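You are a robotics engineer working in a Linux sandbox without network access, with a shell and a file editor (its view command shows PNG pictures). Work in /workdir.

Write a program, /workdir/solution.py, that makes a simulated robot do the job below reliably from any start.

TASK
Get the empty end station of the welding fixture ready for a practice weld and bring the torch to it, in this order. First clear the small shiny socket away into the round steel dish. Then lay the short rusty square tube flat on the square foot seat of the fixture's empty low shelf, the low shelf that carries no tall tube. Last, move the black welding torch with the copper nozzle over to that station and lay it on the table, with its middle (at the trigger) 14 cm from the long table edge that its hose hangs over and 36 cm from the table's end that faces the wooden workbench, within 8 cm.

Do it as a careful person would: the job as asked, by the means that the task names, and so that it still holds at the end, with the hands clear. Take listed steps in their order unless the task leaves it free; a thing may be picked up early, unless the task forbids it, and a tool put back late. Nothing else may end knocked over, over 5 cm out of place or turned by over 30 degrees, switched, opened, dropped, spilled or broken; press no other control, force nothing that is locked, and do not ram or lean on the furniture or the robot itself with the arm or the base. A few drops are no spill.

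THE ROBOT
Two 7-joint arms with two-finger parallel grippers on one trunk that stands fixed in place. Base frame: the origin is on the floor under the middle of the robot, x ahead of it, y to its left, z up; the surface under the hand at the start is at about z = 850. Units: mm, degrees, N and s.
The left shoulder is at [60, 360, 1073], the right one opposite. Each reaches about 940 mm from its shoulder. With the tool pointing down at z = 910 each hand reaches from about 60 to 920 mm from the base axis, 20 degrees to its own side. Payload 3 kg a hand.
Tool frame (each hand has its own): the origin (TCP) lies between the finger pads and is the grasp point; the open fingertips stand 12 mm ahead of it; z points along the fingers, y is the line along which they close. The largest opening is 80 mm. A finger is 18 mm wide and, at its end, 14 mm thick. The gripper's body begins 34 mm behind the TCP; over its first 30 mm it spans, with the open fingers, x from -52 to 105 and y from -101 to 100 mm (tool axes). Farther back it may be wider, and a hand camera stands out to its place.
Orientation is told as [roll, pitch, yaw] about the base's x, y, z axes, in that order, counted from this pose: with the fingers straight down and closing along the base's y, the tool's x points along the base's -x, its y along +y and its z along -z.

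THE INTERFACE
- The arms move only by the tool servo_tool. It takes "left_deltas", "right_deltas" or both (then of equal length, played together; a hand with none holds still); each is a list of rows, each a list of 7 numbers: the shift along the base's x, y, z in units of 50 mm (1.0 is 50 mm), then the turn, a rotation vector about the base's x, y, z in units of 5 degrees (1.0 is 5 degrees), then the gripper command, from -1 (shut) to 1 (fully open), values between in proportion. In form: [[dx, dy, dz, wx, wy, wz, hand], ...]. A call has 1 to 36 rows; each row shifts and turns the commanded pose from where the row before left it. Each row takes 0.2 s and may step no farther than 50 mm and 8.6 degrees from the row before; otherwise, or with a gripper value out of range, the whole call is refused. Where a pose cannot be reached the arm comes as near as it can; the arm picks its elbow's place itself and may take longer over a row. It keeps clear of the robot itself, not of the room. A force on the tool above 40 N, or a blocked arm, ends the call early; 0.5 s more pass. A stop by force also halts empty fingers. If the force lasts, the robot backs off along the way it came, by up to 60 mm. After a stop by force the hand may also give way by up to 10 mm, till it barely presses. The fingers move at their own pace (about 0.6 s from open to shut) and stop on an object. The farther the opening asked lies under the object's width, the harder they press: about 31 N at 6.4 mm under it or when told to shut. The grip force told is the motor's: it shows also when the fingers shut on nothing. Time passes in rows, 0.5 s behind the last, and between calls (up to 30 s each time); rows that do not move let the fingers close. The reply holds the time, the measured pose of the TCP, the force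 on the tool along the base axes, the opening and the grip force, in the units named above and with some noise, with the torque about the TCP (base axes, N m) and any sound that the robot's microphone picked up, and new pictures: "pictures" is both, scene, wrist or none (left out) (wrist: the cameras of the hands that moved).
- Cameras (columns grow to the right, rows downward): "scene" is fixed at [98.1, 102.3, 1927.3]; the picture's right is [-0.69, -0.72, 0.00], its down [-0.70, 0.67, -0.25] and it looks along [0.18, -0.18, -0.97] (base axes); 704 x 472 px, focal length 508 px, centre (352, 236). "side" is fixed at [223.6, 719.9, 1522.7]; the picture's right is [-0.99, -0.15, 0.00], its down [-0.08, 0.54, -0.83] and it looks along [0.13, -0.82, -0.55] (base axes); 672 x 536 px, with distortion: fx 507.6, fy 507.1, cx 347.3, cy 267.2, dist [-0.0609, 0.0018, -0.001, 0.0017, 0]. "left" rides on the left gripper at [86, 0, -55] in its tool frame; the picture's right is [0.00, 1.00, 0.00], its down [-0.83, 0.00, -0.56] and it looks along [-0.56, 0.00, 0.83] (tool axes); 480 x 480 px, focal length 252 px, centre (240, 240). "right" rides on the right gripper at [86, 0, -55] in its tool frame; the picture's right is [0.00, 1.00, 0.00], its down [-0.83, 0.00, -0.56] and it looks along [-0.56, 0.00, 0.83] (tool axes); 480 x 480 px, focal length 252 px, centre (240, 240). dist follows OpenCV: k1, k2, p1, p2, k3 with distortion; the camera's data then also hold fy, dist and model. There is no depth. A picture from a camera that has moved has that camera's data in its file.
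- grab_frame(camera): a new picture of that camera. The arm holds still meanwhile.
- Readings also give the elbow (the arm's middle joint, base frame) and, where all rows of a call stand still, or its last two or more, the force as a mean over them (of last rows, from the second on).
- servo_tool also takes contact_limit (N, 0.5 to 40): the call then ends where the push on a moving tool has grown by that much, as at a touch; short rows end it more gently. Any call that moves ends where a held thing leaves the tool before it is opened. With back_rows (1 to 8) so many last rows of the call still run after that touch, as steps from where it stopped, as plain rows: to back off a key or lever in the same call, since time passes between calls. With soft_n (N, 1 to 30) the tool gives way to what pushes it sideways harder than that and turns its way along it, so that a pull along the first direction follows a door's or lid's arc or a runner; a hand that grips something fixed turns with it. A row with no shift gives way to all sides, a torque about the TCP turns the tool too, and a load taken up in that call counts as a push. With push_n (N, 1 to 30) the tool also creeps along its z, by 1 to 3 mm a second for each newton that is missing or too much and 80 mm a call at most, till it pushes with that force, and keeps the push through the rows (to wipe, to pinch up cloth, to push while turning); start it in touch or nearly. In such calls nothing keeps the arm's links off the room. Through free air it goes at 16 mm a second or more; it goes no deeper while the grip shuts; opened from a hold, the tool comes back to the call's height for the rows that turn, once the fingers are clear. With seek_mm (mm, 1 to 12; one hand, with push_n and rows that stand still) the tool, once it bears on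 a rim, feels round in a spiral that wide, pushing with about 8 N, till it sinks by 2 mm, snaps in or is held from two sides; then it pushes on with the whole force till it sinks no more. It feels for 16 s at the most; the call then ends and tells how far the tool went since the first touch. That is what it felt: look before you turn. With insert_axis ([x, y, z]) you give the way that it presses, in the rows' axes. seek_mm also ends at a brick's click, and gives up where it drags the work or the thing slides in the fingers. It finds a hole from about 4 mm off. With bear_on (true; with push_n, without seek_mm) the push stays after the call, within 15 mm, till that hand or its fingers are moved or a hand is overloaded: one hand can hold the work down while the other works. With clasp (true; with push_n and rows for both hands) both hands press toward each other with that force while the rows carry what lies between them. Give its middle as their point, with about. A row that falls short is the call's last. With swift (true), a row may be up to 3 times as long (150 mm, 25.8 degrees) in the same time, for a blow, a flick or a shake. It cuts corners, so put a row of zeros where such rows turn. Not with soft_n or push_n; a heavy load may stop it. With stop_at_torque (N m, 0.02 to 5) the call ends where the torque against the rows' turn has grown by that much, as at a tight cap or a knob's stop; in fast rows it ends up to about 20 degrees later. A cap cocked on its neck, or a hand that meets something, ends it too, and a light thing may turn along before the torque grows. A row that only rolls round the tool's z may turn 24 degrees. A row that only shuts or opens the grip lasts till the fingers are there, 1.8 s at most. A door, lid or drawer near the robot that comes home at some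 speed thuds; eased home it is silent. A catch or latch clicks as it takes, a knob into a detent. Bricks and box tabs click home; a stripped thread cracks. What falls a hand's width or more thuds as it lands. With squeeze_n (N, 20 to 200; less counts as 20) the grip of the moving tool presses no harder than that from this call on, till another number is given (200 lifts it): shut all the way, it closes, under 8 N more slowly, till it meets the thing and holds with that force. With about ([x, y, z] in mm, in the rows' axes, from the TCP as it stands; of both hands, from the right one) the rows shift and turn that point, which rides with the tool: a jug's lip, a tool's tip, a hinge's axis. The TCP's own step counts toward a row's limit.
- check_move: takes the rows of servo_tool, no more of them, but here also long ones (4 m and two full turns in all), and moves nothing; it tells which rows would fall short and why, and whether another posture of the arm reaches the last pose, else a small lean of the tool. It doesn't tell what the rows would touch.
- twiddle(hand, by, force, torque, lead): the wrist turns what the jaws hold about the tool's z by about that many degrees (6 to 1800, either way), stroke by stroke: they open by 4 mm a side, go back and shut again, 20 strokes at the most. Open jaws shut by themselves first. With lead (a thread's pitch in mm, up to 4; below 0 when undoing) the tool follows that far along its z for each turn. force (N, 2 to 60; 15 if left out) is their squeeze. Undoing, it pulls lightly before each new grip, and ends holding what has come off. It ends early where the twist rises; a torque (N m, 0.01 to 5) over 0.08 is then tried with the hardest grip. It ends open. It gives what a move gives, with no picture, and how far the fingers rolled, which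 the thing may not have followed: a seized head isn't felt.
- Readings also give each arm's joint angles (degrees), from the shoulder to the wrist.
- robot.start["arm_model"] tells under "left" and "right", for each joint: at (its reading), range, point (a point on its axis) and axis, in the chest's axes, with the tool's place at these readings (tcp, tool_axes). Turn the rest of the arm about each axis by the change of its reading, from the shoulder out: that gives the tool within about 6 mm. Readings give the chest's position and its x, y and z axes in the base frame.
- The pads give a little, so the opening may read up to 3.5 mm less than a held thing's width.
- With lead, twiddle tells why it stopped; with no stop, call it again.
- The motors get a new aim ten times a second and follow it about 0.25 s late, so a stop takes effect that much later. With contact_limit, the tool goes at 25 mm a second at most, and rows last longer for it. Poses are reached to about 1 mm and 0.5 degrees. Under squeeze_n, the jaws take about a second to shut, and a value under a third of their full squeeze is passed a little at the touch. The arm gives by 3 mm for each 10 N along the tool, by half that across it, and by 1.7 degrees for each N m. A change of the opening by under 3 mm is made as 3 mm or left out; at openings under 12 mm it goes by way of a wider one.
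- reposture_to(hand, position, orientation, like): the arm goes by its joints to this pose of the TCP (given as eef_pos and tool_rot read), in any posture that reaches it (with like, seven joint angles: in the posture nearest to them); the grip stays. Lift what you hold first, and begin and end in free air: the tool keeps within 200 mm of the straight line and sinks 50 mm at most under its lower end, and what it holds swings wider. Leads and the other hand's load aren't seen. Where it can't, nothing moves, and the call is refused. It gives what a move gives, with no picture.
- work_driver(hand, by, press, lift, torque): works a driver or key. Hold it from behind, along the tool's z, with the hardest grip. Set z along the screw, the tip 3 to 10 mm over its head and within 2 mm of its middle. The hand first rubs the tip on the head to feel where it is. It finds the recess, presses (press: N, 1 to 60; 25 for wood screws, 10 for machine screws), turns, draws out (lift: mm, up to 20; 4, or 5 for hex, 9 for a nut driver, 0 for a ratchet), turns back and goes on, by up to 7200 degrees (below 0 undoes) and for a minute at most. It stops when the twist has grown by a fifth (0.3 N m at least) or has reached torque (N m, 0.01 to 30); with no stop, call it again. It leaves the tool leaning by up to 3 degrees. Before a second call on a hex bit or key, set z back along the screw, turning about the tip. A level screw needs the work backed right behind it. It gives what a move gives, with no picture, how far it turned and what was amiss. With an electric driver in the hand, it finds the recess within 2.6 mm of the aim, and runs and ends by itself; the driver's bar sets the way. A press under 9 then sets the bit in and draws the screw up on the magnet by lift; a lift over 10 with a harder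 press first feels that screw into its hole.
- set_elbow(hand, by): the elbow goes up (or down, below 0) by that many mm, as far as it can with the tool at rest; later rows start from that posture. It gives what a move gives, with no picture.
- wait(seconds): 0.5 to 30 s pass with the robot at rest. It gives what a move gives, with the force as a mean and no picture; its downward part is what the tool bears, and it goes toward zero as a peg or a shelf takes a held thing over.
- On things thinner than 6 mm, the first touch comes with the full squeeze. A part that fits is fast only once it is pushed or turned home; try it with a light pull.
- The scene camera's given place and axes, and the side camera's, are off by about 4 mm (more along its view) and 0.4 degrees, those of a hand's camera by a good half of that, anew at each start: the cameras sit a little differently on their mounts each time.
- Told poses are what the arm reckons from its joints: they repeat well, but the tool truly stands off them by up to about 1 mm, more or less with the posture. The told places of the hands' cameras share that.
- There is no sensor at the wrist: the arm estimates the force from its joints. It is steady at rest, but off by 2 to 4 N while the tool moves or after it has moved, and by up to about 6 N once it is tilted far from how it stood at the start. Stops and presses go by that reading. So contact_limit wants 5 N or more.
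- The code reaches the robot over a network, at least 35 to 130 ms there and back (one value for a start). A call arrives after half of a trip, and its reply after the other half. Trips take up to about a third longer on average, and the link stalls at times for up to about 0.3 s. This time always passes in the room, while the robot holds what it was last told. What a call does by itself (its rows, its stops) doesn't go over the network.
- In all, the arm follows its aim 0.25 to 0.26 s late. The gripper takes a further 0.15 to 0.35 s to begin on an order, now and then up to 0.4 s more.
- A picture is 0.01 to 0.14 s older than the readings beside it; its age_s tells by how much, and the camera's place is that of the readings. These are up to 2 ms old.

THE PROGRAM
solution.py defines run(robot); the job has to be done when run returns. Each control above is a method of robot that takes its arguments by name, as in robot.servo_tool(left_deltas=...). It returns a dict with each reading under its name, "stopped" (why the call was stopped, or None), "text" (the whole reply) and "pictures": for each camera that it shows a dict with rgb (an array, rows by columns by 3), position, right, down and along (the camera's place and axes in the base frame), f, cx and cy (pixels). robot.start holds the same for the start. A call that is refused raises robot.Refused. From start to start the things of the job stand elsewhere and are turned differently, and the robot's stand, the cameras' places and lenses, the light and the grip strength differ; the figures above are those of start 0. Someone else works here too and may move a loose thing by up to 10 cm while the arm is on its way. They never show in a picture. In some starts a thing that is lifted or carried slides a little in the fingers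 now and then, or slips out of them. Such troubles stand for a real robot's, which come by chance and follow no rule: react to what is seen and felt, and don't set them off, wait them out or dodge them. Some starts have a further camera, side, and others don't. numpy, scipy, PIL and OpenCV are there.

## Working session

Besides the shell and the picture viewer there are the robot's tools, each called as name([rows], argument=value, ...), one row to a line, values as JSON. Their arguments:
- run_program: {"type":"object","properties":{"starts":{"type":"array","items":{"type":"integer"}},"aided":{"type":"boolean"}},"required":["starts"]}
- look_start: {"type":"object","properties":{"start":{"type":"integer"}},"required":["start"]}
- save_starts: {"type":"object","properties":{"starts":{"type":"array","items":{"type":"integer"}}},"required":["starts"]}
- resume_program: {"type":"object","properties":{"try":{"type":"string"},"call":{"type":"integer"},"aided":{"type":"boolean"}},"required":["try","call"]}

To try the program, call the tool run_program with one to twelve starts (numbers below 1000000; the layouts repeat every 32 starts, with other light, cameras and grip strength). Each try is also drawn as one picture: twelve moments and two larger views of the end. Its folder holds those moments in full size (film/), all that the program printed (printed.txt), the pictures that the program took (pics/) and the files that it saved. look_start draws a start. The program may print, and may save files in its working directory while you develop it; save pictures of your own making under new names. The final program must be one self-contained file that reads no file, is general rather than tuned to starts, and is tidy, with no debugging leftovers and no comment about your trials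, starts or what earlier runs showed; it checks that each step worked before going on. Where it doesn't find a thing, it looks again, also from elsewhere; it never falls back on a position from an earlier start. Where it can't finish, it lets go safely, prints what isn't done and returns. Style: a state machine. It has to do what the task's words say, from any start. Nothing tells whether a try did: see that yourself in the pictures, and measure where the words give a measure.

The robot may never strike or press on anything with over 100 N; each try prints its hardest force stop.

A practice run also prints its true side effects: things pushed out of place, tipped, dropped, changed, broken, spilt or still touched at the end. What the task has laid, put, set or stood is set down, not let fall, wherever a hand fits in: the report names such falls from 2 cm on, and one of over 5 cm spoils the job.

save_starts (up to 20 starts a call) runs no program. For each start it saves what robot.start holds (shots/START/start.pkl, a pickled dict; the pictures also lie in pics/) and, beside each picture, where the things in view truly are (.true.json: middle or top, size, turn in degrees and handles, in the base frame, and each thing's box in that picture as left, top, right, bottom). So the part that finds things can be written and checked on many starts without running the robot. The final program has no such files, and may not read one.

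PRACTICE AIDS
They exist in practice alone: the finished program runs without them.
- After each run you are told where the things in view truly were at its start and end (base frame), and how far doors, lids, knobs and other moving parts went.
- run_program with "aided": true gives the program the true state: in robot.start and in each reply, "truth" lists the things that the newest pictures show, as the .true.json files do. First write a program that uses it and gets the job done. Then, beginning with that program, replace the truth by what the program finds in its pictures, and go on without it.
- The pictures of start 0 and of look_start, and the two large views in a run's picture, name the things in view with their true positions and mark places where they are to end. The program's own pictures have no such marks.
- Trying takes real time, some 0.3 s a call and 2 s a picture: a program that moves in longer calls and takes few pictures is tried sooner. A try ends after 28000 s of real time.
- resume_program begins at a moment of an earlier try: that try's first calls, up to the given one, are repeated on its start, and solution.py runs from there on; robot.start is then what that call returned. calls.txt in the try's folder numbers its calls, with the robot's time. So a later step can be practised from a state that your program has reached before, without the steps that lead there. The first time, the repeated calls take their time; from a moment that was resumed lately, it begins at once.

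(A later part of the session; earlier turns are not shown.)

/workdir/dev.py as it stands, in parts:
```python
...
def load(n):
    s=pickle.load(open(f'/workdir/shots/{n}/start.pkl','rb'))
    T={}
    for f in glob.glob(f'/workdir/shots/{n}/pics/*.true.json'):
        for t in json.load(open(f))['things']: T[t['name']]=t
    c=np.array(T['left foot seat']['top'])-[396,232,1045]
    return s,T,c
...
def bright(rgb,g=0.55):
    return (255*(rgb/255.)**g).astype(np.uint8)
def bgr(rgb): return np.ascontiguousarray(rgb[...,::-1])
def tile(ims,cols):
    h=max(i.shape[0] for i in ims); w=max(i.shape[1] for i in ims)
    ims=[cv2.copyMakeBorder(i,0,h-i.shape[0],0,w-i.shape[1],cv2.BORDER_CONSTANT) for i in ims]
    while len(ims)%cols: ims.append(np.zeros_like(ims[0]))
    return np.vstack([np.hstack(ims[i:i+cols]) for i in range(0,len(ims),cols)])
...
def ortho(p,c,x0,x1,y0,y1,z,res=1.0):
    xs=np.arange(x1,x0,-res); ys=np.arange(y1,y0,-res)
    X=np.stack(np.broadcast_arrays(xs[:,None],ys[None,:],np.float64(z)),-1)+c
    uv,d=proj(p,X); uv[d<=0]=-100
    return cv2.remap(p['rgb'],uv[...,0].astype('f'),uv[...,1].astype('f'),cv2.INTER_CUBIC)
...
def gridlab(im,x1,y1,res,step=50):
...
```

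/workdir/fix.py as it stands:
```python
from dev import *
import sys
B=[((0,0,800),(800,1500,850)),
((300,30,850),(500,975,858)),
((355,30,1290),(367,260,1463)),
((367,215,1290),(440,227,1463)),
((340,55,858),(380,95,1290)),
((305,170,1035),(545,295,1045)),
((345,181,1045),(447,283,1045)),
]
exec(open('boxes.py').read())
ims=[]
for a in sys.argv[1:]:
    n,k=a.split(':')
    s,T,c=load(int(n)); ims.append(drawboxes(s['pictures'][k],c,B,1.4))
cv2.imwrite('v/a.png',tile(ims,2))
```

View /workdir/v/a.png

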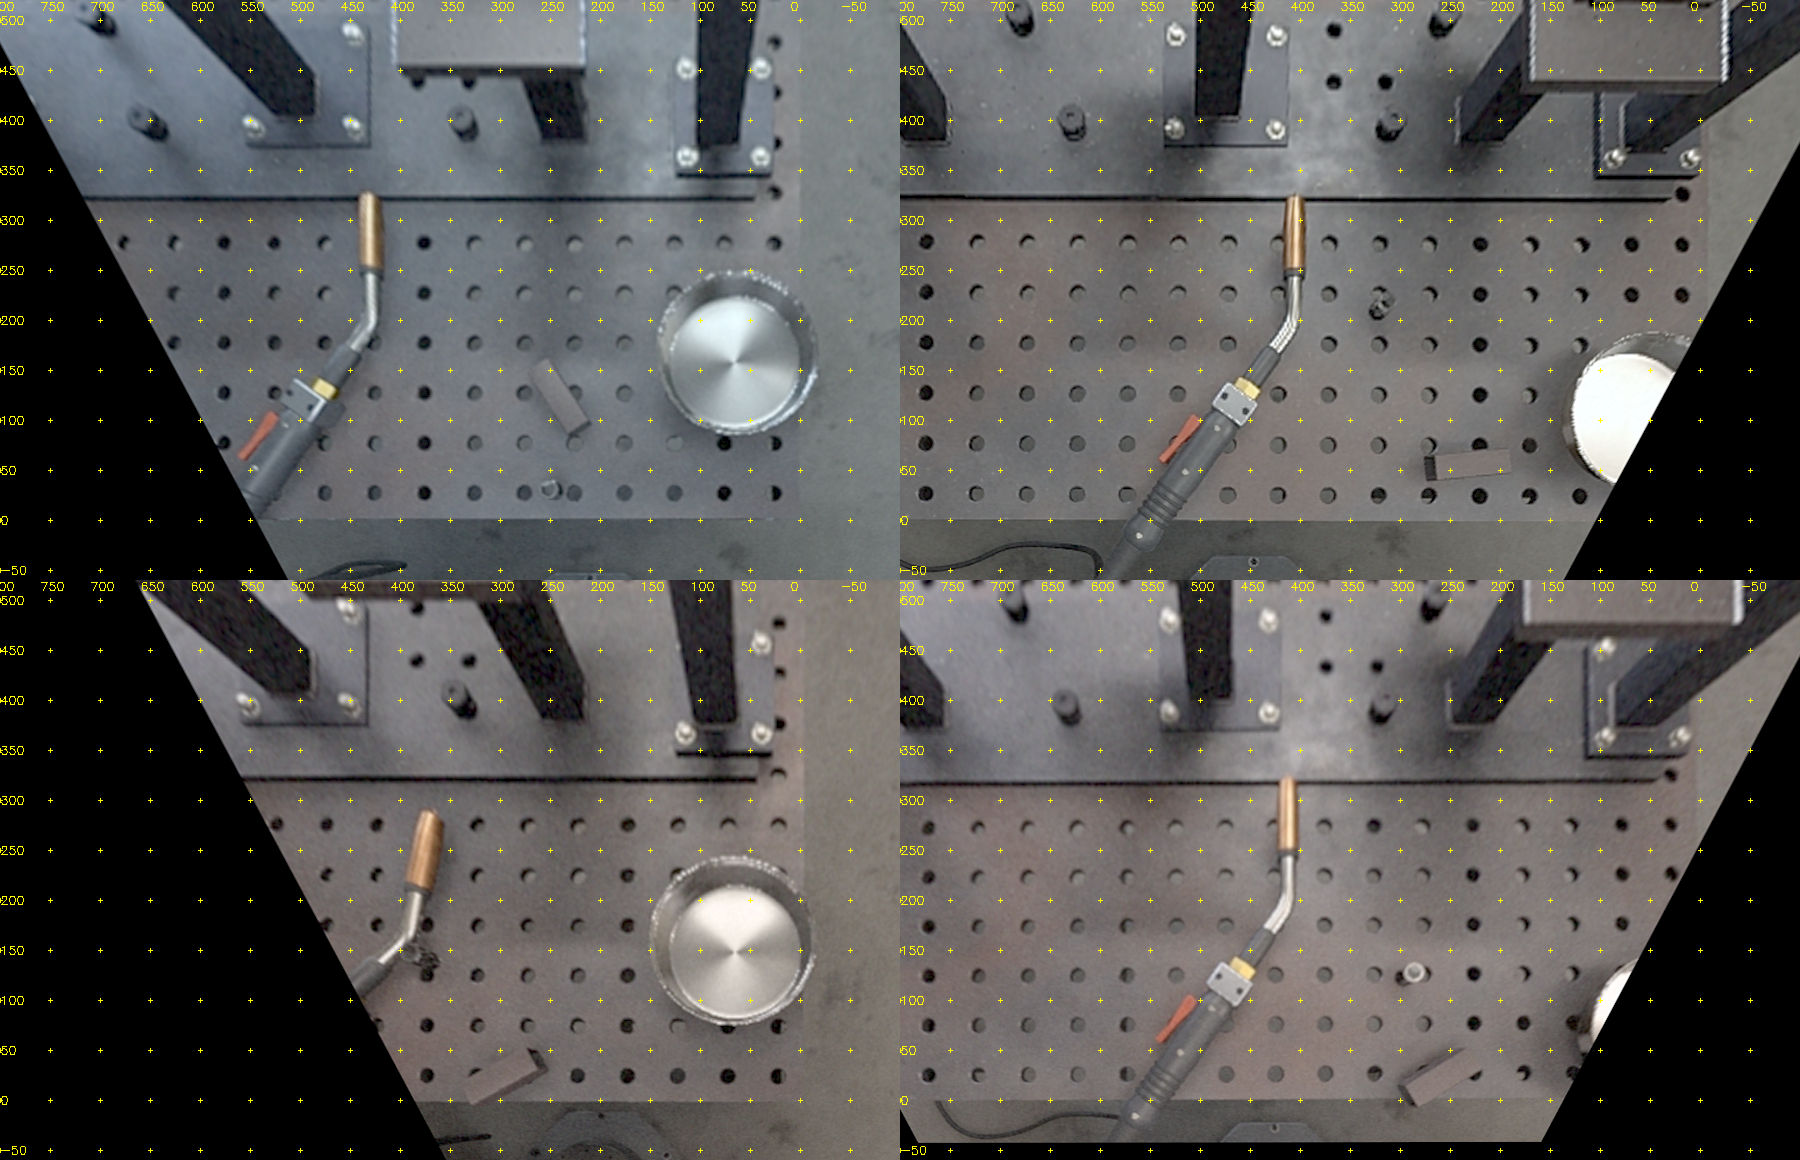

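```bash
cd /workdir; python3 -c "
from dev import *
ims=[]
for n,k in ((1,'right'),(3,'right'),(2,'right'),(1,'scene'),(3,'scene'),(4,'scene'),(16,'side'),(2,'side')):
    s,T,c=load(n)
    im=bgr(bright(ortho(s['pictures'][k],c,250,580,130,340,1045,.5)))
    ims.append(gridlab(im,580,340,.5,20))
cv2.imwrite('v/a.png',tile(ims,4))
"
```

```text
(no output)
```

View /workdir/v/a.png

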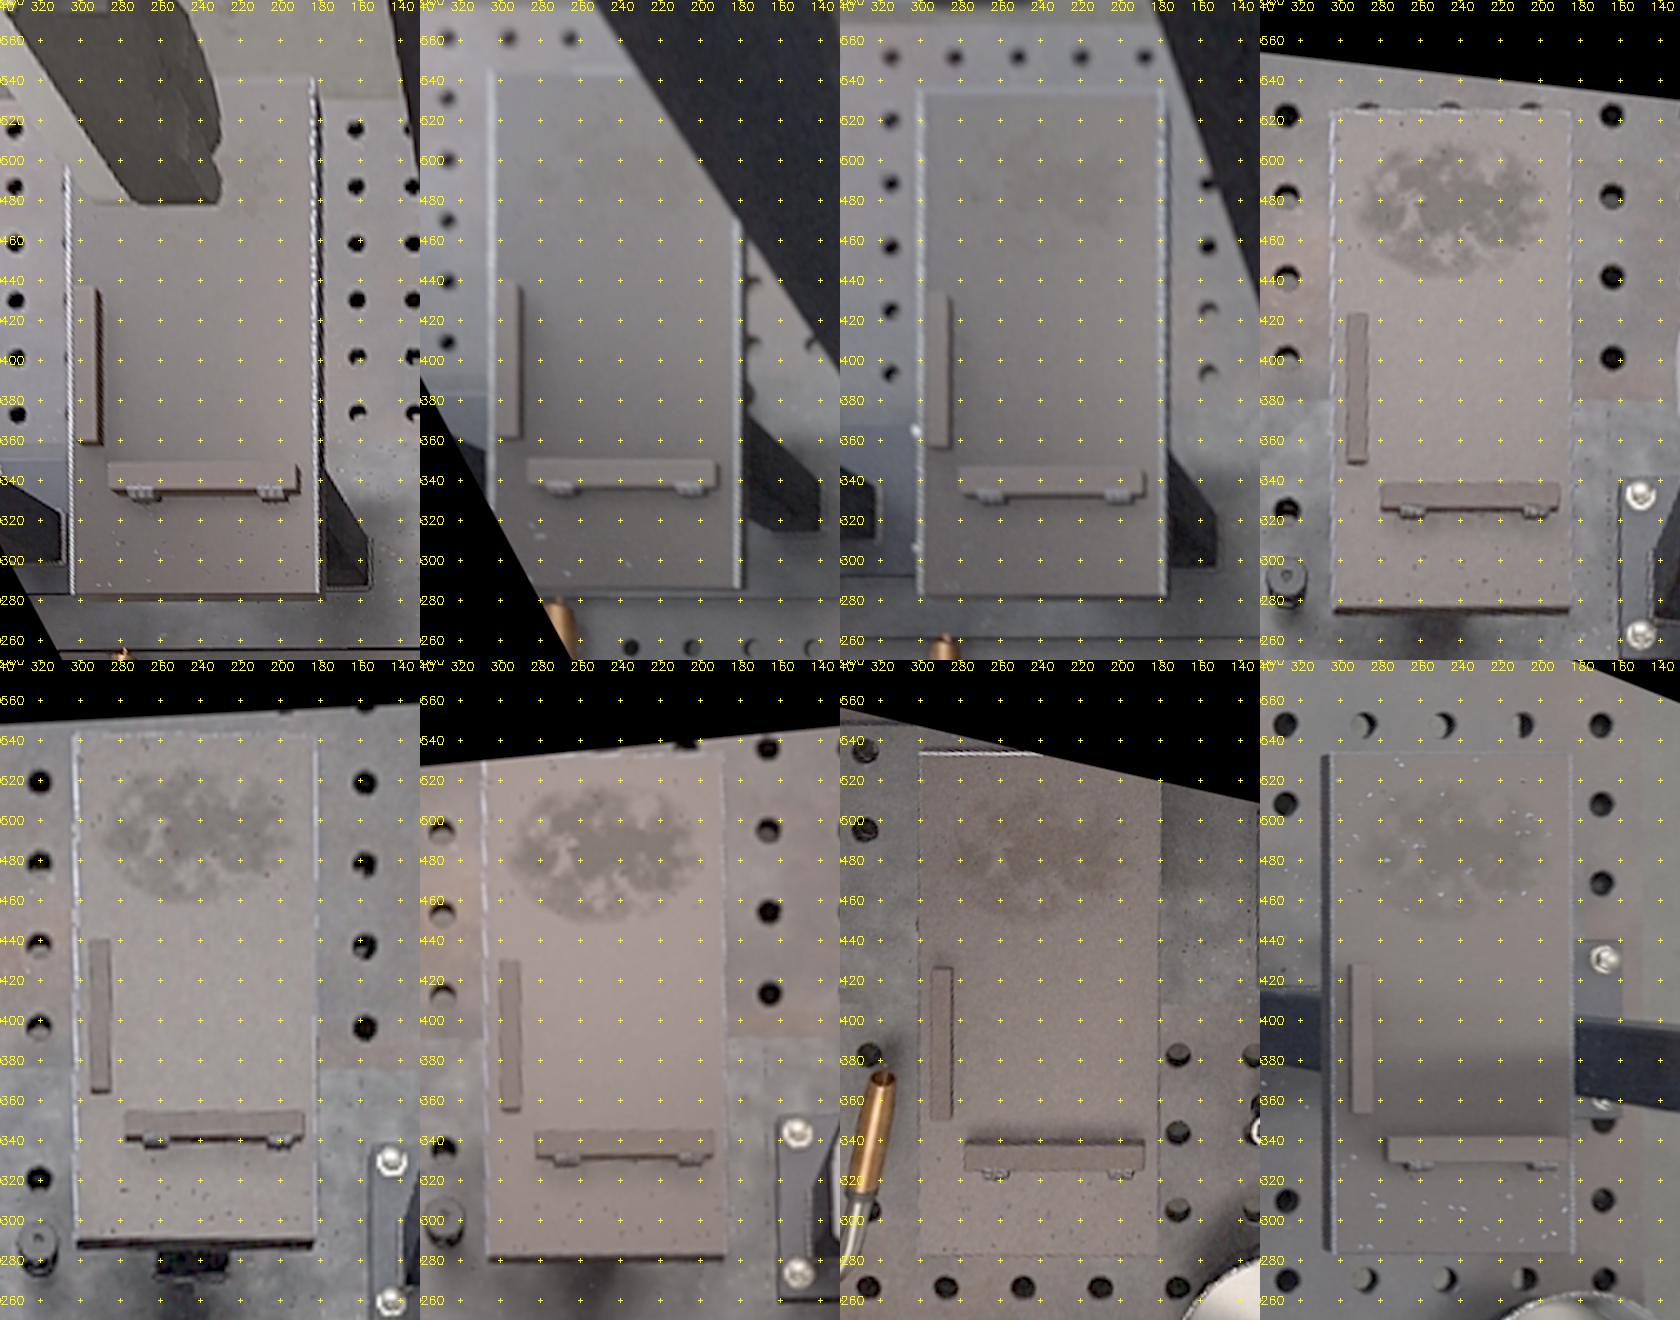

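```bash
cd /workdir; cat > boxes.py <<'E'
B=[((0,0,800),(800,1500,850)),
((315,45,850),(510,960,858)),
((365,27,1283),(377,262,1450)),
((365,252,1283),(430,262,1450)),
((365,55,858),(405,95,1310)),
((283,182,1035),(533,302,1045)),
((365,212,858),(405,252,1035)),
((395,470,858),(435,510,1100)),
((365,445,1100),(556,575,1110)),
((375,445,1110),(387,575,1180)),
((283,702,1035),(533,822,1045)),
((377,750,1051),(415,788,1546)),
((365,742,1283),(377,977,1450)),
]
E
python3 fix.py 16:side 13:side 3:side 20:side
```

```text
(no output)
```

View /workdir/v/a.png

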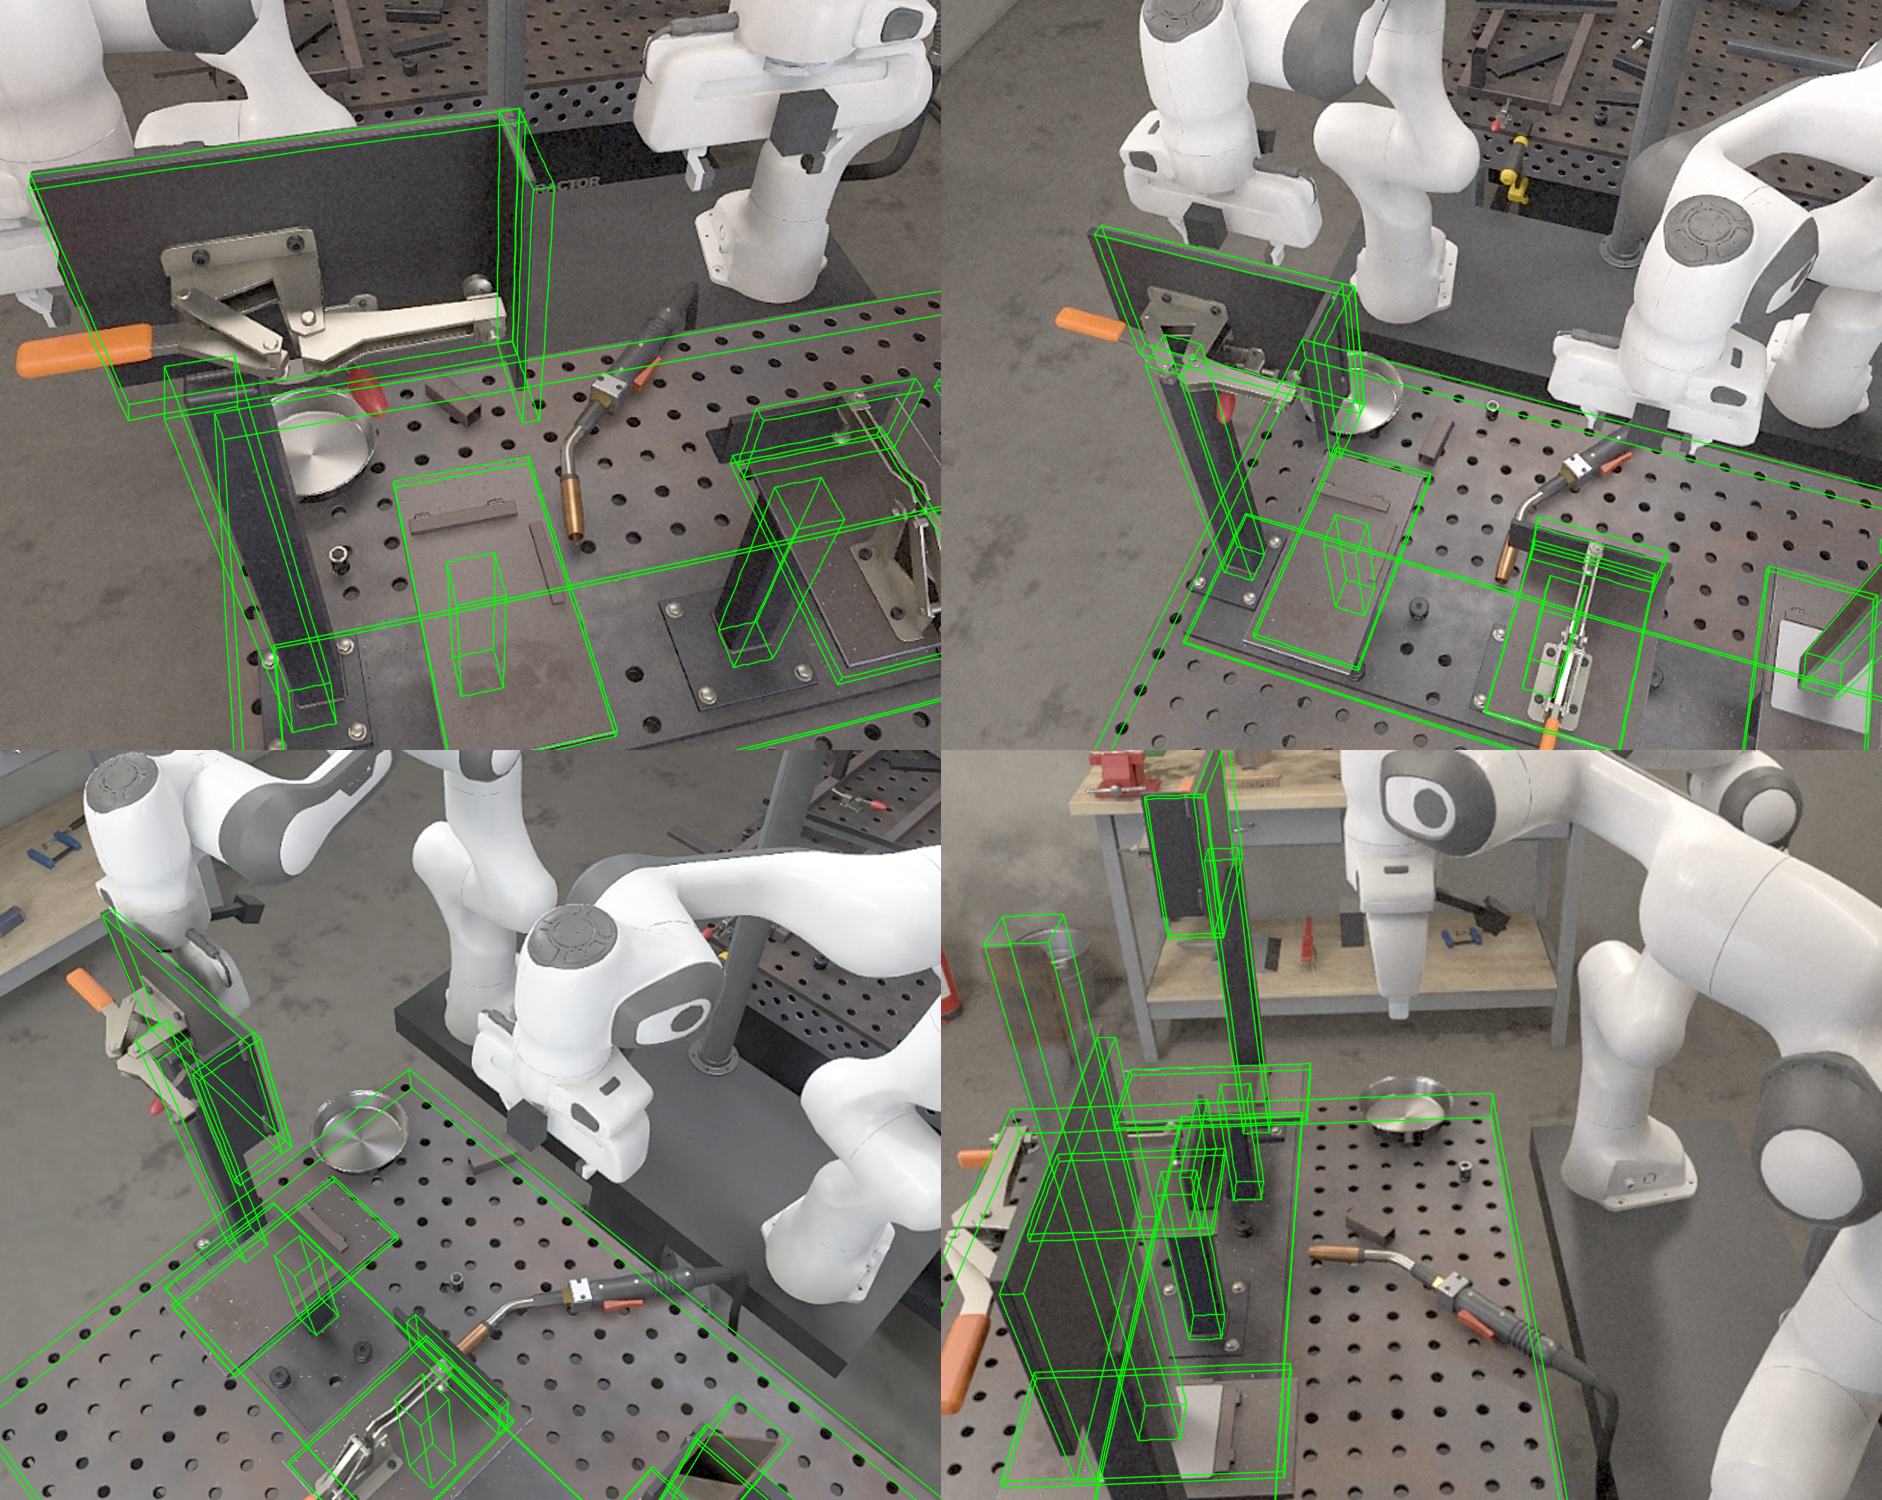

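```bash
cd /workdir; cat > solution.py <<'E'
import numpy as np, pickle, os
from scipy.spatial.transform import Rotation as Rot
DOWN=np.diag([-1.,1,-1])
def rpy(r): return Rot.from_euler('xyz',r,degrees=True).as_matrix()@DOWN
class Bot:
    def __init__(s,robot):
        s.r=robot; s.last=robot.start; s.grip={'left':1,'right':1}
    def pose(s,h): return np.array(s.last[h+'_eef_pos']),rpy(s.last[h+'_tool_rot'])
    def rows(s,h,p,R,step=35,ang=7):
        p0,R0=s.pose(h); d=np.array(p)-p0; w=Rot.from_matrix(R@R0.T).as_rotvec(degrees=True)
        n=int(max(1,np.ceil(np.linalg.norm(d)/step),np.ceil(np.linalg.norm(w)/ang)))
        return [[*(d/n/50),*(w/n/5),s.grip[h]]]*n
    def move(s,h,p,R,**k):
        s.last=s.r.servo_tool(**{h+'_deltas':s.rows(h,p,R)},**k)
        p1,R1=s.pose(h)
        print(h,np.round(p),'err',np.round(p1-p,1),round(Rot.from_matrix(R@R1.T).magnitude()*57.3,2),'q',s.last[h+'_joint angles'],'el',s.last[h+'_elbow'],'F',s.last[h+'_ft_force'],s.last['stopped'],s.last['time_s'])
        return s.last
def run(robot):
    print(os.getcwd(),os.listdir('.'))
    b=Bot(robot)
    T={t['name']:t for t in robot.start['truth']}
    c=np.array(T['left foot seat']['top'])-[396,232,1045]
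    print(c)
    for h,y in (('left',450),('right',-300)):
        p,R=b.pose(h)
        b.move(h,[330,p[1],p[2]],DOWN)
        r=b.move(h,[330,y,1280],DOWN,pictures='wrist')
    print(r['text']); print(r.keys())
    r=robot.check_move(right_deltas=[[2,2,-4,0,0,0,1],[0,0,0,0,0,18,1],[0,0,0,0,0,18,1],[0,0,0,0,0,18,1]])
    print(r)
    r=robot.check_move(right_deltas=[[2,2,-4,0,0,0,1],[0,0,0,0,0,18,1]])
    print(r)
    R=rpy([0,15,0])
    for x,y in ((40,100),(130,100),(130,250),(40,250),(40,400),(130,400)):
        cam=c+[x,y,1130]
        b.move('right',cam-R@[86,0,-55],R,pictures='wrist')
    b.move('right',c+[150,250,1100],DOWN)
    b.move('right',c+[150,250,1100],rpy([0,0,90]),pictures='both')
    r=robot.grab_frame(camera='side'); print(r['text'])
    b.move('right',c+[150,250,1100],rpy([0,0,180]),pictures='both')
    r=robot.grab_frame(camera='side')
    b.move('right',c+[200,232,1120],rpy([0,25,180]),pictures='both')
    r=robot.grab_frame(camera='side')
E
```

```text
(no output)
```

run_program(starts=[0], aided=true)

```text
start 0: the program ran to its end; ended at 25 s after 19 calls; force stops 0; side effects: none; picture: runs/003_start0/film.png
truly, at the start (base frame, mm): socket middle [294.0, -136.0, 864.0], turned 19.0 degrees; steel parts dish middle [350.0, -258.0, 871.0], turned 24.0 degrees; rusty tube end middle [363.0, -46.0, 863.0], turned 51.0 degrees; left foot seat top [646.0, -118.0, 1045.0], turned 90.0 degrees; welding torch middle [350.0, 130.0, 868.0], turned 77.0 degrees; welding table rear corner top [385.0, -140.0, 850.0], turned 90.0 degrees; middle clamp bar middle [686.0, 162.0, 1182.0], turned to 0.0 degrees (shut -1.0, open 82.0); welding fixture middle [663.0, 152.0, 1156.0], turned 90.0 degrees; left clamp bar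 middle [687.0, -162.0, 1381.0], turned to 0.0 degrees (shut -1.0, open 82.0); middle clamp lever middle [822.0, 162.0, 1168.0], turned to -0.0 degrees (shut 0.0, open 58.0); mitred upright middle [646.0, 419.0, 1299.0], turned -90.0 degrees; gas nozzle middle [484.0, 8.0, 872.0], turned 77.0 degrees; torch trigger middle [321.0, 154.0, 867.0], slid to -0.0 (shut 0.0, open 5.0); foot plate middle [641.0, 426.0, 1048.0], turned 90.0 degrees; knurled table bolt middle [625.0, -25.0, 862.0], turned 90.0 degrees; knurled table bolt middle [625.0, 275.0, 862.0], turned 90.0 degrees
truly, at the end (base frame, mm): socket middle [294.0, -136.0, 864.0], turned 19.0 degrees; steel parts dish middle [350.0, -258.0, 871.0], turned 24.0 degrees; rusty tube end middle [363.0, -46.0, 863.0], turned 51.0 degrees; left foot seat top [646.0, -118.0, 1045.0], turned 90.0 degrees; welding torch middle [350.0, 130.0, 868.0], turned 77.0 degrees; welding table rear corner top [385.0, -140.0, 850.0], turned 90.0 degrees; gas nozzle middle [484.0, 8.0, 872.0], turned 77.0 degrees; mitred upright middle [646.0, 419.0, 1299.0], turned -90.0 degrees; knurled table bolt middle [625.0, -25.0, 862.0], turned 90.0 degrees; welding fixture middle [663.0, 152.0, 1156.0], turned 90.0 degrees; middle clamp bar middle [686.0, 162.0, 1182.0], turned to 0.0 degrees (shut -1.0, open 82.0); knurled table bolt middle [725.0, -75.0, 862.0], turned 90.0 degrees; foot plate middle [641.0, 426.0, 1048.0], turned 90.0 degrees; torch trigger middle [321.0, 154.0, 867.0], slid to -0.0 (shut 0.0, open 5.0)
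truly, parts that move: middle clamp bar turns from -1 (shut) to 82 (open) degrees: 0 at the start, 0 to 0 on the way, 0 at the end; left clamp bar turns from -1 (shut) to 82 (open) degrees: 0 at the start, 0 to 0 on the way, 0 at the end; middle clamp lever turns from 0 (shut) to 58 (open) degrees: -0 at the start, -0 to -0 on the way, -0 at the end; torch trigger slides from 0 (shut) to 5 (open) mm: -0 at the start, -0 to -0 on the way, -0 at the end
], 'size': [70.0, 25.0, 25.0], 'yaw': 51.0, 'tilt': 0, 'foot_top_z': [850.0, 875.0]}, {'name': 'left foot seat', 'top': [646.0, -118.0, 1045.0], 'size': [102.0, 102.0], 'yaw': 90.0}, {'name': 'welding torch', 'centre': [350.0, 130.0, 868.0], 'size': [200.0, 36.0, 370.0], 'yaw': 77.0, 'tilt': 89, 'foot_top_z': [845.0, 890.0], 'handles': [[280.0, 164.0, 867.0]]}, {'name': 'welding table rear corner', 'top': [385.0, -140.0, 850.0], 'size': [360.0, 230.0], 'yaw': 90.0}, {'name': 'mitred upright', 'centre': [646.0, 419.0, 1299.0], 'size': [38.0, 38.0, 495.0], 'yaw': -90.0, 'tilt': 0, 'foot_top_z': [1051.0, 1546.0]}, {'name': 'foot plate', 'centre': [641.0, 426.0, 1048.0], 'size': [100.0, 100.0, 6.0], 'yaw': 90.0, 'tilt': 0, 'foot_top_z': [1045.0, 1051.0]}, {'name': 'left clamp bar', 'centre': [687.0, -162.0, 1381.0], 'moves': 'turns', 'axis': [0.0, 0.0, -1.0], 'pivot': [681.0, -207.0, 1381.0], 'now': 0.0, 'shut_open': [-1.0, 82.0]}], 'pictures': {}}
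right [ 359. -250. 1055.] err [ 0.5  0.  -0. ] 0.42 q [5.8, -31.3, 10.8, 149.0, 9.5, 77.1, 11.0] el [-35.9, -354.0, 1384.9] F [-1.6, 0.5, 0.8] None 8.6
right [ 449. -250. 1055.] err [0.3 0.2 0.2] 0.35 q [3.4, -15.1, 10.1, 135.1, 6.5, 74.7, 10.2] el [55.0, -346.0, 1399.0] F [-0.1, -0.2, 0.2] None 9.8
right [ 449. -100. 1055.] err [-1.   0.9 -0. ] 0.28 q [10.7, -5.6, 19.9, 125.2, 9.5, 73.2, 26.6] el [100.0, -323.9, 1394.9] F [-0.8, -1.7, 0.6] None 11.3
right [ 359. -100. 1055.] err [ 0.4 -1.5 -0.7] 0.41 q [14.2, -19.8, 21.3, 139.0, 15.8, 72.7, 27.2] el [19.2, -339.9, 1396.0] F [-0.1, -0.8, -1.1] None 12.5
right [ 359.   50. 1055.] err [ 0.1  0.9 -0.2] 0.39 q [19.1, -0.2, 30.9, 119.9, 12.2, 70.7, 44.6] el [112.0, -297.0, 1388.8] F [-0.3, -2.2, 0.0] None 14.1
right [ 449.   50. 1055.] err [ 0.4 -0.4  0.6] 0.26 q [17.2, 11.3, 27.8, 106.4, 5.7, 74.4, 43.0] el [176.0, -284.0, 1369.1] F [0.9, 0.4, 0.0] None 15.2
right [ 400. -100. 1100.] err [0.1 0.2 0.1] 0.33 q [13.7, -23.9, 21.4, 137.4, 9.7, 65.3, 29.3] el [-4.1, -345.0, 1392.9] F [0.5, -0.8, -0.5] None 16.8
right [ 400. -100. 1100.] err [-0.3  0.2  0.4] 0.28 q [28.3, -22.6, 8.3, 137.6, 3.5, 64.5, -55.4] el [13.9, -370.9, 1396.1] F [0.1, 0.7, -1.0] None 20.0
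taken
right [ 400. -100. 1100.] err [-0.3  0.1 -0.1] 0.32 q [42.2, -22.3, -4.4, 137.6, -1.6, 64.4, -141.3] el [32.1, -394.0, 1396.9] F [-0.3, -1.0, 0.6] None 23.2
right [ 450. -118. 1120.] err [ 0.4  0.4 -0.1] 0.22 q [35.0, -27.2, 0.3, 145.4, -20.7, 43.1, -131.7] el [1.9, -400.0, 1391.9] F [-0.9, -1.4, 0.0] None 24.7
```

```bash
cd /workdir; ls runs runs/003_start0 runs/003_start0/*/; cut -c1-900 runs/003_start0/printed.txt | head -50; cat runs/003_start0/calls.txt | cut -c1-200
```

```text
runs:
003_start0

runs/003_start0:
calls.txt
film
film.png
pics
printed.txt
solution.py

runs/003_start0/film/:
00_0s.png
01_6s.png
02_6s.png
03_11s.png
04_17s.png
05_17s.png
06_20s.png
07_20s.png
08_23s.png
09_25s.png
10_25s.png
11_25s.png

runs/003_start0/pics/:
000_left.json
000_left.png
000_right.json
000_right.png
000_scene.json
000_scene.png
000_side.json
000_side.png
002_left.json
002_left.png
005_right.json
005_right.png
008_right.json
008_right.png
009_right.json
009_right.png
010_right.json
010_right.png
012_right.json
012_right.png
013_right.json
013_right.png
014_right.json
014_right.png
017_right.json
017_right.png
017_scene.json
017_scene.png
018_side.json
018_side.png
019_right.json
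019_right.png
019_scene.json
019_scene.png
020_side.json
020_side.png
021_right.json
021_right.png
021_scene.json
021_scene.png
022_side.json
022_side.png
/workdir/runs/003_start0 ['.link', 'solution.py', 'printed.txt', 'pics']
[ 250. -350.    0.]
left [ 330.   99. 1238.] err [-0.1  0.3 -0.5] 0.14 q [27.0, -33.7, 12.3, 125.7, 6.8, 87.3, 37.1] el [-44.9, 393.0, 1381.1] F [1.5, 0.2, 2.1] None 1.6
left [ 330  450 1280] err [-0.2 -1.1  0.2] 0.17 q [18.2, -51.1, -19.4, 127.4, -15.3, 101.7, 2.5] el [-118.9, 447.0, 1332.0] F [0.6, -0.8, 3.3] None 4.4
right [ 330. -301. 1234.] err [ 0.1  0.4 -0.4] 0.2 q [4.0, -50.8, 5.1, 137.5, 3.9, 93.0, 7.4] el [-133.1, -366.1, 1336.0] F [-0.6, -1.1, 0.8] None 5.5
right [ 330 -300 1280] err [-0.6 -0.4  0.9] 0.1 q [3.8, -48.1, 4.8, 128.8, 3.6, 99.1, 7.5] el [-120.2, -365.1, 1344.9] F [0.2, 0.2, -0.8] None 6.5
time_s: 6.5
left_eef_pos: [330.0, 448.7, 1280.0]
left_tool_rot: [0.3, 0.0, 0.0]
left_ft_force: [1.4, -0.3, 2.5]
left_ft_torque: [0.05, 0.23, -0.01]
left_gripper_width: 80.0
left_finger_force: 0.1
left_joint angles: [18.1, -51.1, -19.2, 127.5, -15.4, 101.6, 2.6]
left_elbow: [-118.9, 447.1, 1332.1]
right_eef_pos: [329.4, -300.4, 1280.9]
right_tool_rot: [0.0, -0.1, 0.0]
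right_ft_force: [0.2, 0.2, -0.8]
right_ft_torque: [0.05, 0.17, -0.08]
right_gripper_width: 80.0
right_finger_force: 0.1
right_joint angles: [3.8, -48.1, 4.8, 128.8, 3.6, 99.1, 7.5]
right_elbow: [-120.2, -365.1, 1344.9]
right joints allow a turn about the tool's z of: [210.0, -330.0]
chest position: [-0.1, 0.1, 1073.0]
chest axes: [[1.0, 0.0, 0.0], [0.0, 1.0, 0.0], [0.0, 0.0, 1.0]]
dict_keys(['stopped', 'text', 'time_s', 'left_eef_pos', 'left_tool_rot', 'left_ft_force', 'left_ft_torque', 'left_gripper_width', 'left_finger_force', 'left_joint angles', 'left_elbow', 'right_eef_pos', 'right_tool_rot', 'right_ft_force', 'right_ft_torque', 'right_gripper_width', 'right_finger_force', 'right_joint angles', 'right_elbow', "right joints allow a turn about the tool's z of", 'chest position', 'chest axes', 'truth', 'pictures'])
{'stopped': None, 'text': 'every row is in reach', 'every row is in reach': '', 'truth': [{'name': 'socket', 'centre': [294.0, -136.0, 864.0], 'size': [19.0, 18.0, 28.0], 'yaw': 19.0, 'tilt': 0, 'foot_top_z': [850.0, 878.0]}, {'name': 'steel parts dish', 'centre': [350.0, -258.0, 871.0], 'size': [150.0, 146.0, 42.0], 'yaw': 24.0, 'tilt': 0, 'foot_top_z': [850.0, 892.0]}, {'name': 'rusty tube end', 'centre': [363.0, -46.0, 863.0], 'size': [70.0, 25.0, 25.0], 'yaw': 51.0, 'tilt': 0, 'foot_top_z': [850.0, 875.0]}, {'name': 'left foot seat', 'top': [646.0, -118.0, 1045.0], 'size': [102.0, 102.0], 'yaw': 90.0}, {'name': 'welding torch', 'centre': [350.0, 130.0, 868.0], 'size': [200.0, 36.0, 370.0], 'yaw': 77.0, 'tilt': 89, 'foot_top_z': [845.0, 890.0], 'handles': [[280.0, 164.0, 867.0]]}, {'name': 'welding table rear corner', 'top': [385.0, -140.0, 850.0], 'size': [360.0, 230.0], 'yaw': 90.0}
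{'stopped': None, 'text': 'every row is in reach', 'every row is in reach': '', 'truth': [{'name': 'socket', 'centre': [294.0, -136.0, 864.0], 'size': [19.0, 18.0, 28.0], 'yaw': 19.0, 'tilt': 0, 'foot_top_z': [850.0, 878.0]}, {'name': 'steel parts dish', 'centre': [350.0, -258.0, 871.0], 'size': [150.0, 146.0, 42.0], 'yaw': 24.0, 'tilt': 0, 'foot_top_z': [850.0, 892.0]}, {'name': 'rusty tube end', 'centre': [363.0, -46.0, 863.0], 'size': [70.0, 25.0, 25.0], 'yaw': 51.0, 'tilt': 0, 'foot_top_z': [850.0, 875.0]}, {'name': 'left foot seat', 'top': [646.0, -118.0, 1045.0], 'size': [102.0, 102.0], 'yaw': 90.0}, {'name': 'welding torch', 'centre': [350.0, 130.0, 868.0], 'size': [200.0, 36.0, 370.0], 'yaw': 77.0, 'tilt': 89, 'foot_top_z': [845.0, 890.0], 'handles': [[280.0, 164.0, 867.0]]}, {'name': 'welding table rear corner', 'top': [385.0, -140.0, 850.0], 'size': [360.0, 230.0], 'yaw': 90.0}
right [ 359. -250. 1055.] err [ 0.5  0.  -0. ] 0.42 q [5.8, -31.3, 10.8, 149.0, 9.5, 77.1, 11.0] el [-35.9, -354.0, 1384.9] F [-1.6, 0.5, 0.8] None 8.6
right [ 449. -250. 1055.] err [0.3 0.2 0.2] 0.35 q [3.4, -15.1, 10.1, 135.1, 6.5, 74.7, 10.2] el [55.0, -346.0, 1399.0] F [-0.1, -0.2, 0.2] None 9.8
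right [ 449. -100. 1055.] err [-1.   0.9 -0. ] 0.28 q [10.7, -5.6, 19.9, 125.2, 9.5, 73.2, 26.6] el [100.0, -323.9, 1394.9] F [-0.8, -1.7, 0.6] None 11.3
right [ 359. -100. 1055.] err [ 0.4 -1.5 -0.7] 0.41 q [14.2, -19.8, 21.3, 139.0, 15.8, 72.7, 27.2] el [19.2, -339.9, 1396.0] F [-0.1, -0.8, -1.1] None 12.5
right [ 359.   50. 1055.] err [ 0.1  0.9 -0.2] 0.39 q [19.1, -0.2, 30.9, 119.9, 12.2, 70.7, 44.6] el [112.0, -297.0, 1388.8] F [-0.3, -2.2, 0.0] None 14.1
right [ 449.   50. 1055.] err [ 0.4 -0.4  0.6] 0.26 q [17.2, 11.3, 27.8, 106.4, 5.7, 74.4, 43.0] el [176.0, -284.0, 1369.1] F [0.9, 0.4, 0.0] None 15.2
right [ 400. -100. 1100.] err [0.1 0.2 0.1] 0.33 q [13.7, -23.9, 21.4, 137.4, 9.7, 65.3, 29.3] el [-4.1, -345.0, 1392.9] F [0.5, -0.8, -0.5] None 16.8
right [ 400. -100. 1100.] err [-0.3  0.2  0.4] 0.28 q [28.3, -22.6, 8.3, 137.6, 3.5, 64.5, -55.4] el [13.9, -370.9, 1396.1] F [0.1, 0.7, -1.0] None 20.0
taken
right [ 400. -100. 1100.] err [-0.3  0.1 -0.1] 0.32 q [42.2, -22.3, -4.4, 137.6, -1.6, 64.4, -141.3] el [32.1, -394.0, 1396.9] F [-0.3, -1.0, 0.6] None 23.2
right [ 450. -118. 1120.] err [ 0.4  0.4 -0.1] 0.22 q [35.0, -27.2, 0.3, 145.4, -20.7, 43.1, -131.7] el [1.9, -400.0, 1391.9] F [-0.9, -1.4, 0.0] None 24.7
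1 1.6 s servo_tool
2 4.4 s servo_tool
3 5.5 s servo_tool
4 6.5 s servo_tool
5 6.6 s check_move
6 6.6 s check_move
7 8.6 s servo_tool
8 9.8 s servo_tool
9 11.3 s servo_tool
10 12.5 s servo_tool
11 14.1 s servo_tool
12 15.2 s servo_tool
13 16.8 s servo_tool
14 20.0 s servo_tool
15 20.1 s grab_frame
16 23.2 s servo_tool
17 23.3 s grab_frame
18 24.7 s servo_tool
19 24.8 s grab_frame
```

View /workdir/runs/003_start0/film.png

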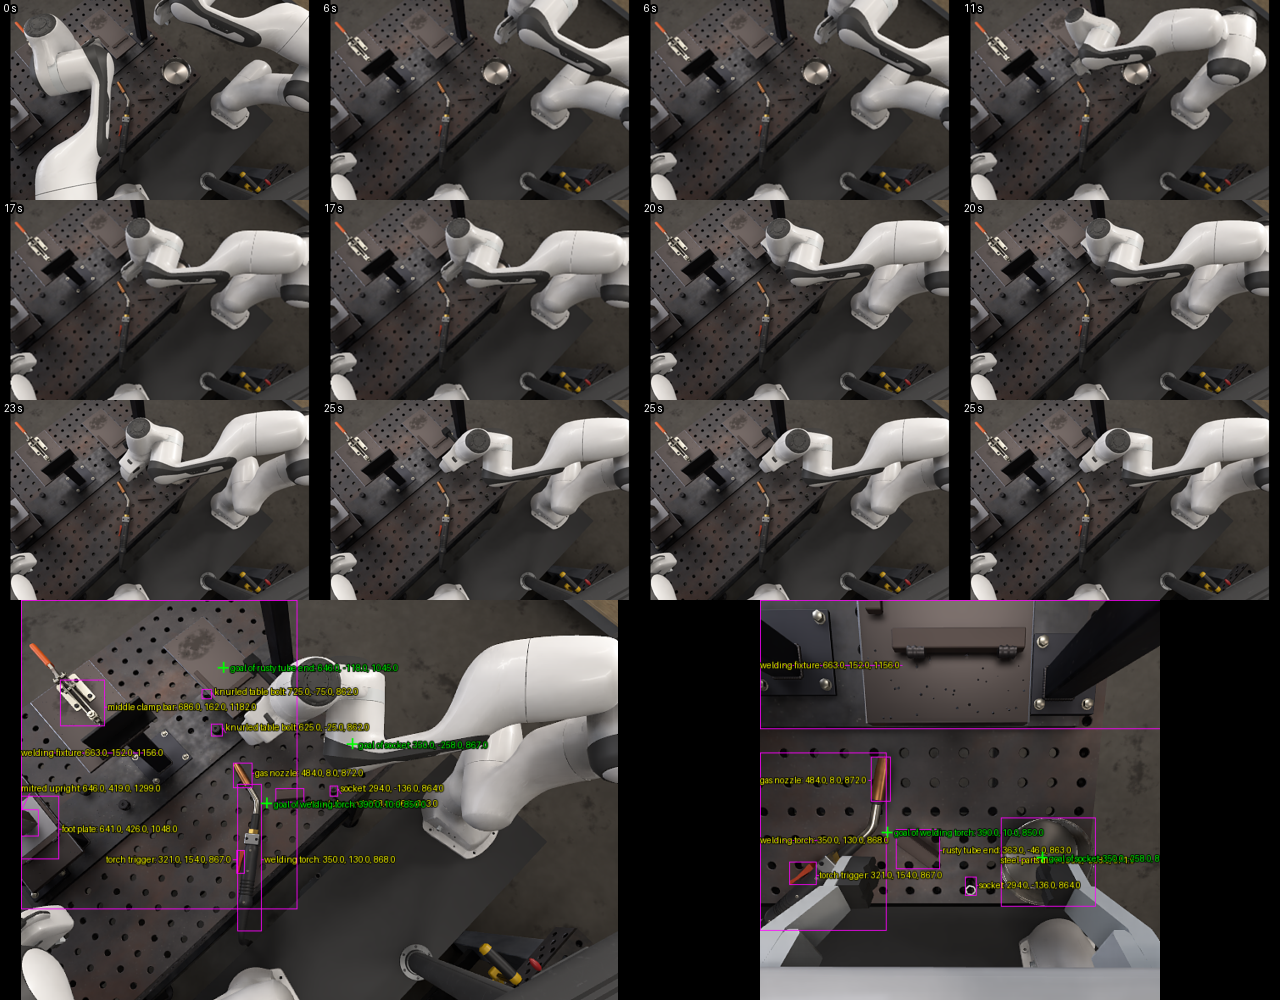

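```bash
cd /workdir; cat >> dev.py <<'E'
def pic(path):
    p=json.load(open(path+'.json'))
    for k in ('position','right','down','along','dist'):
        if k in p: p[k]=np.array(p[k])
    p['rgb']=cv2.imread(path+'.png')[...,::-1].copy()
    return p
E
python3 -c "
from dev import *
d='runs/003_start0/pics/'
ims=[bgr(pic(d+n+'_right')['rgb']) for n in '005 008 009 010 012 013 014 017'.split()]
cv2.imwrite('v/a.png',tile(ims,4))
ims=[cv2.resize(bgr(pic(d+n+'_side')['rgb'])[:400,100:500],None,fx=1.5,fy=1.5) for n in '018 020 022'.split()]
cv2.imwrite('v/b.png',tile(ims,3))
"
```

```text
(no output)
```

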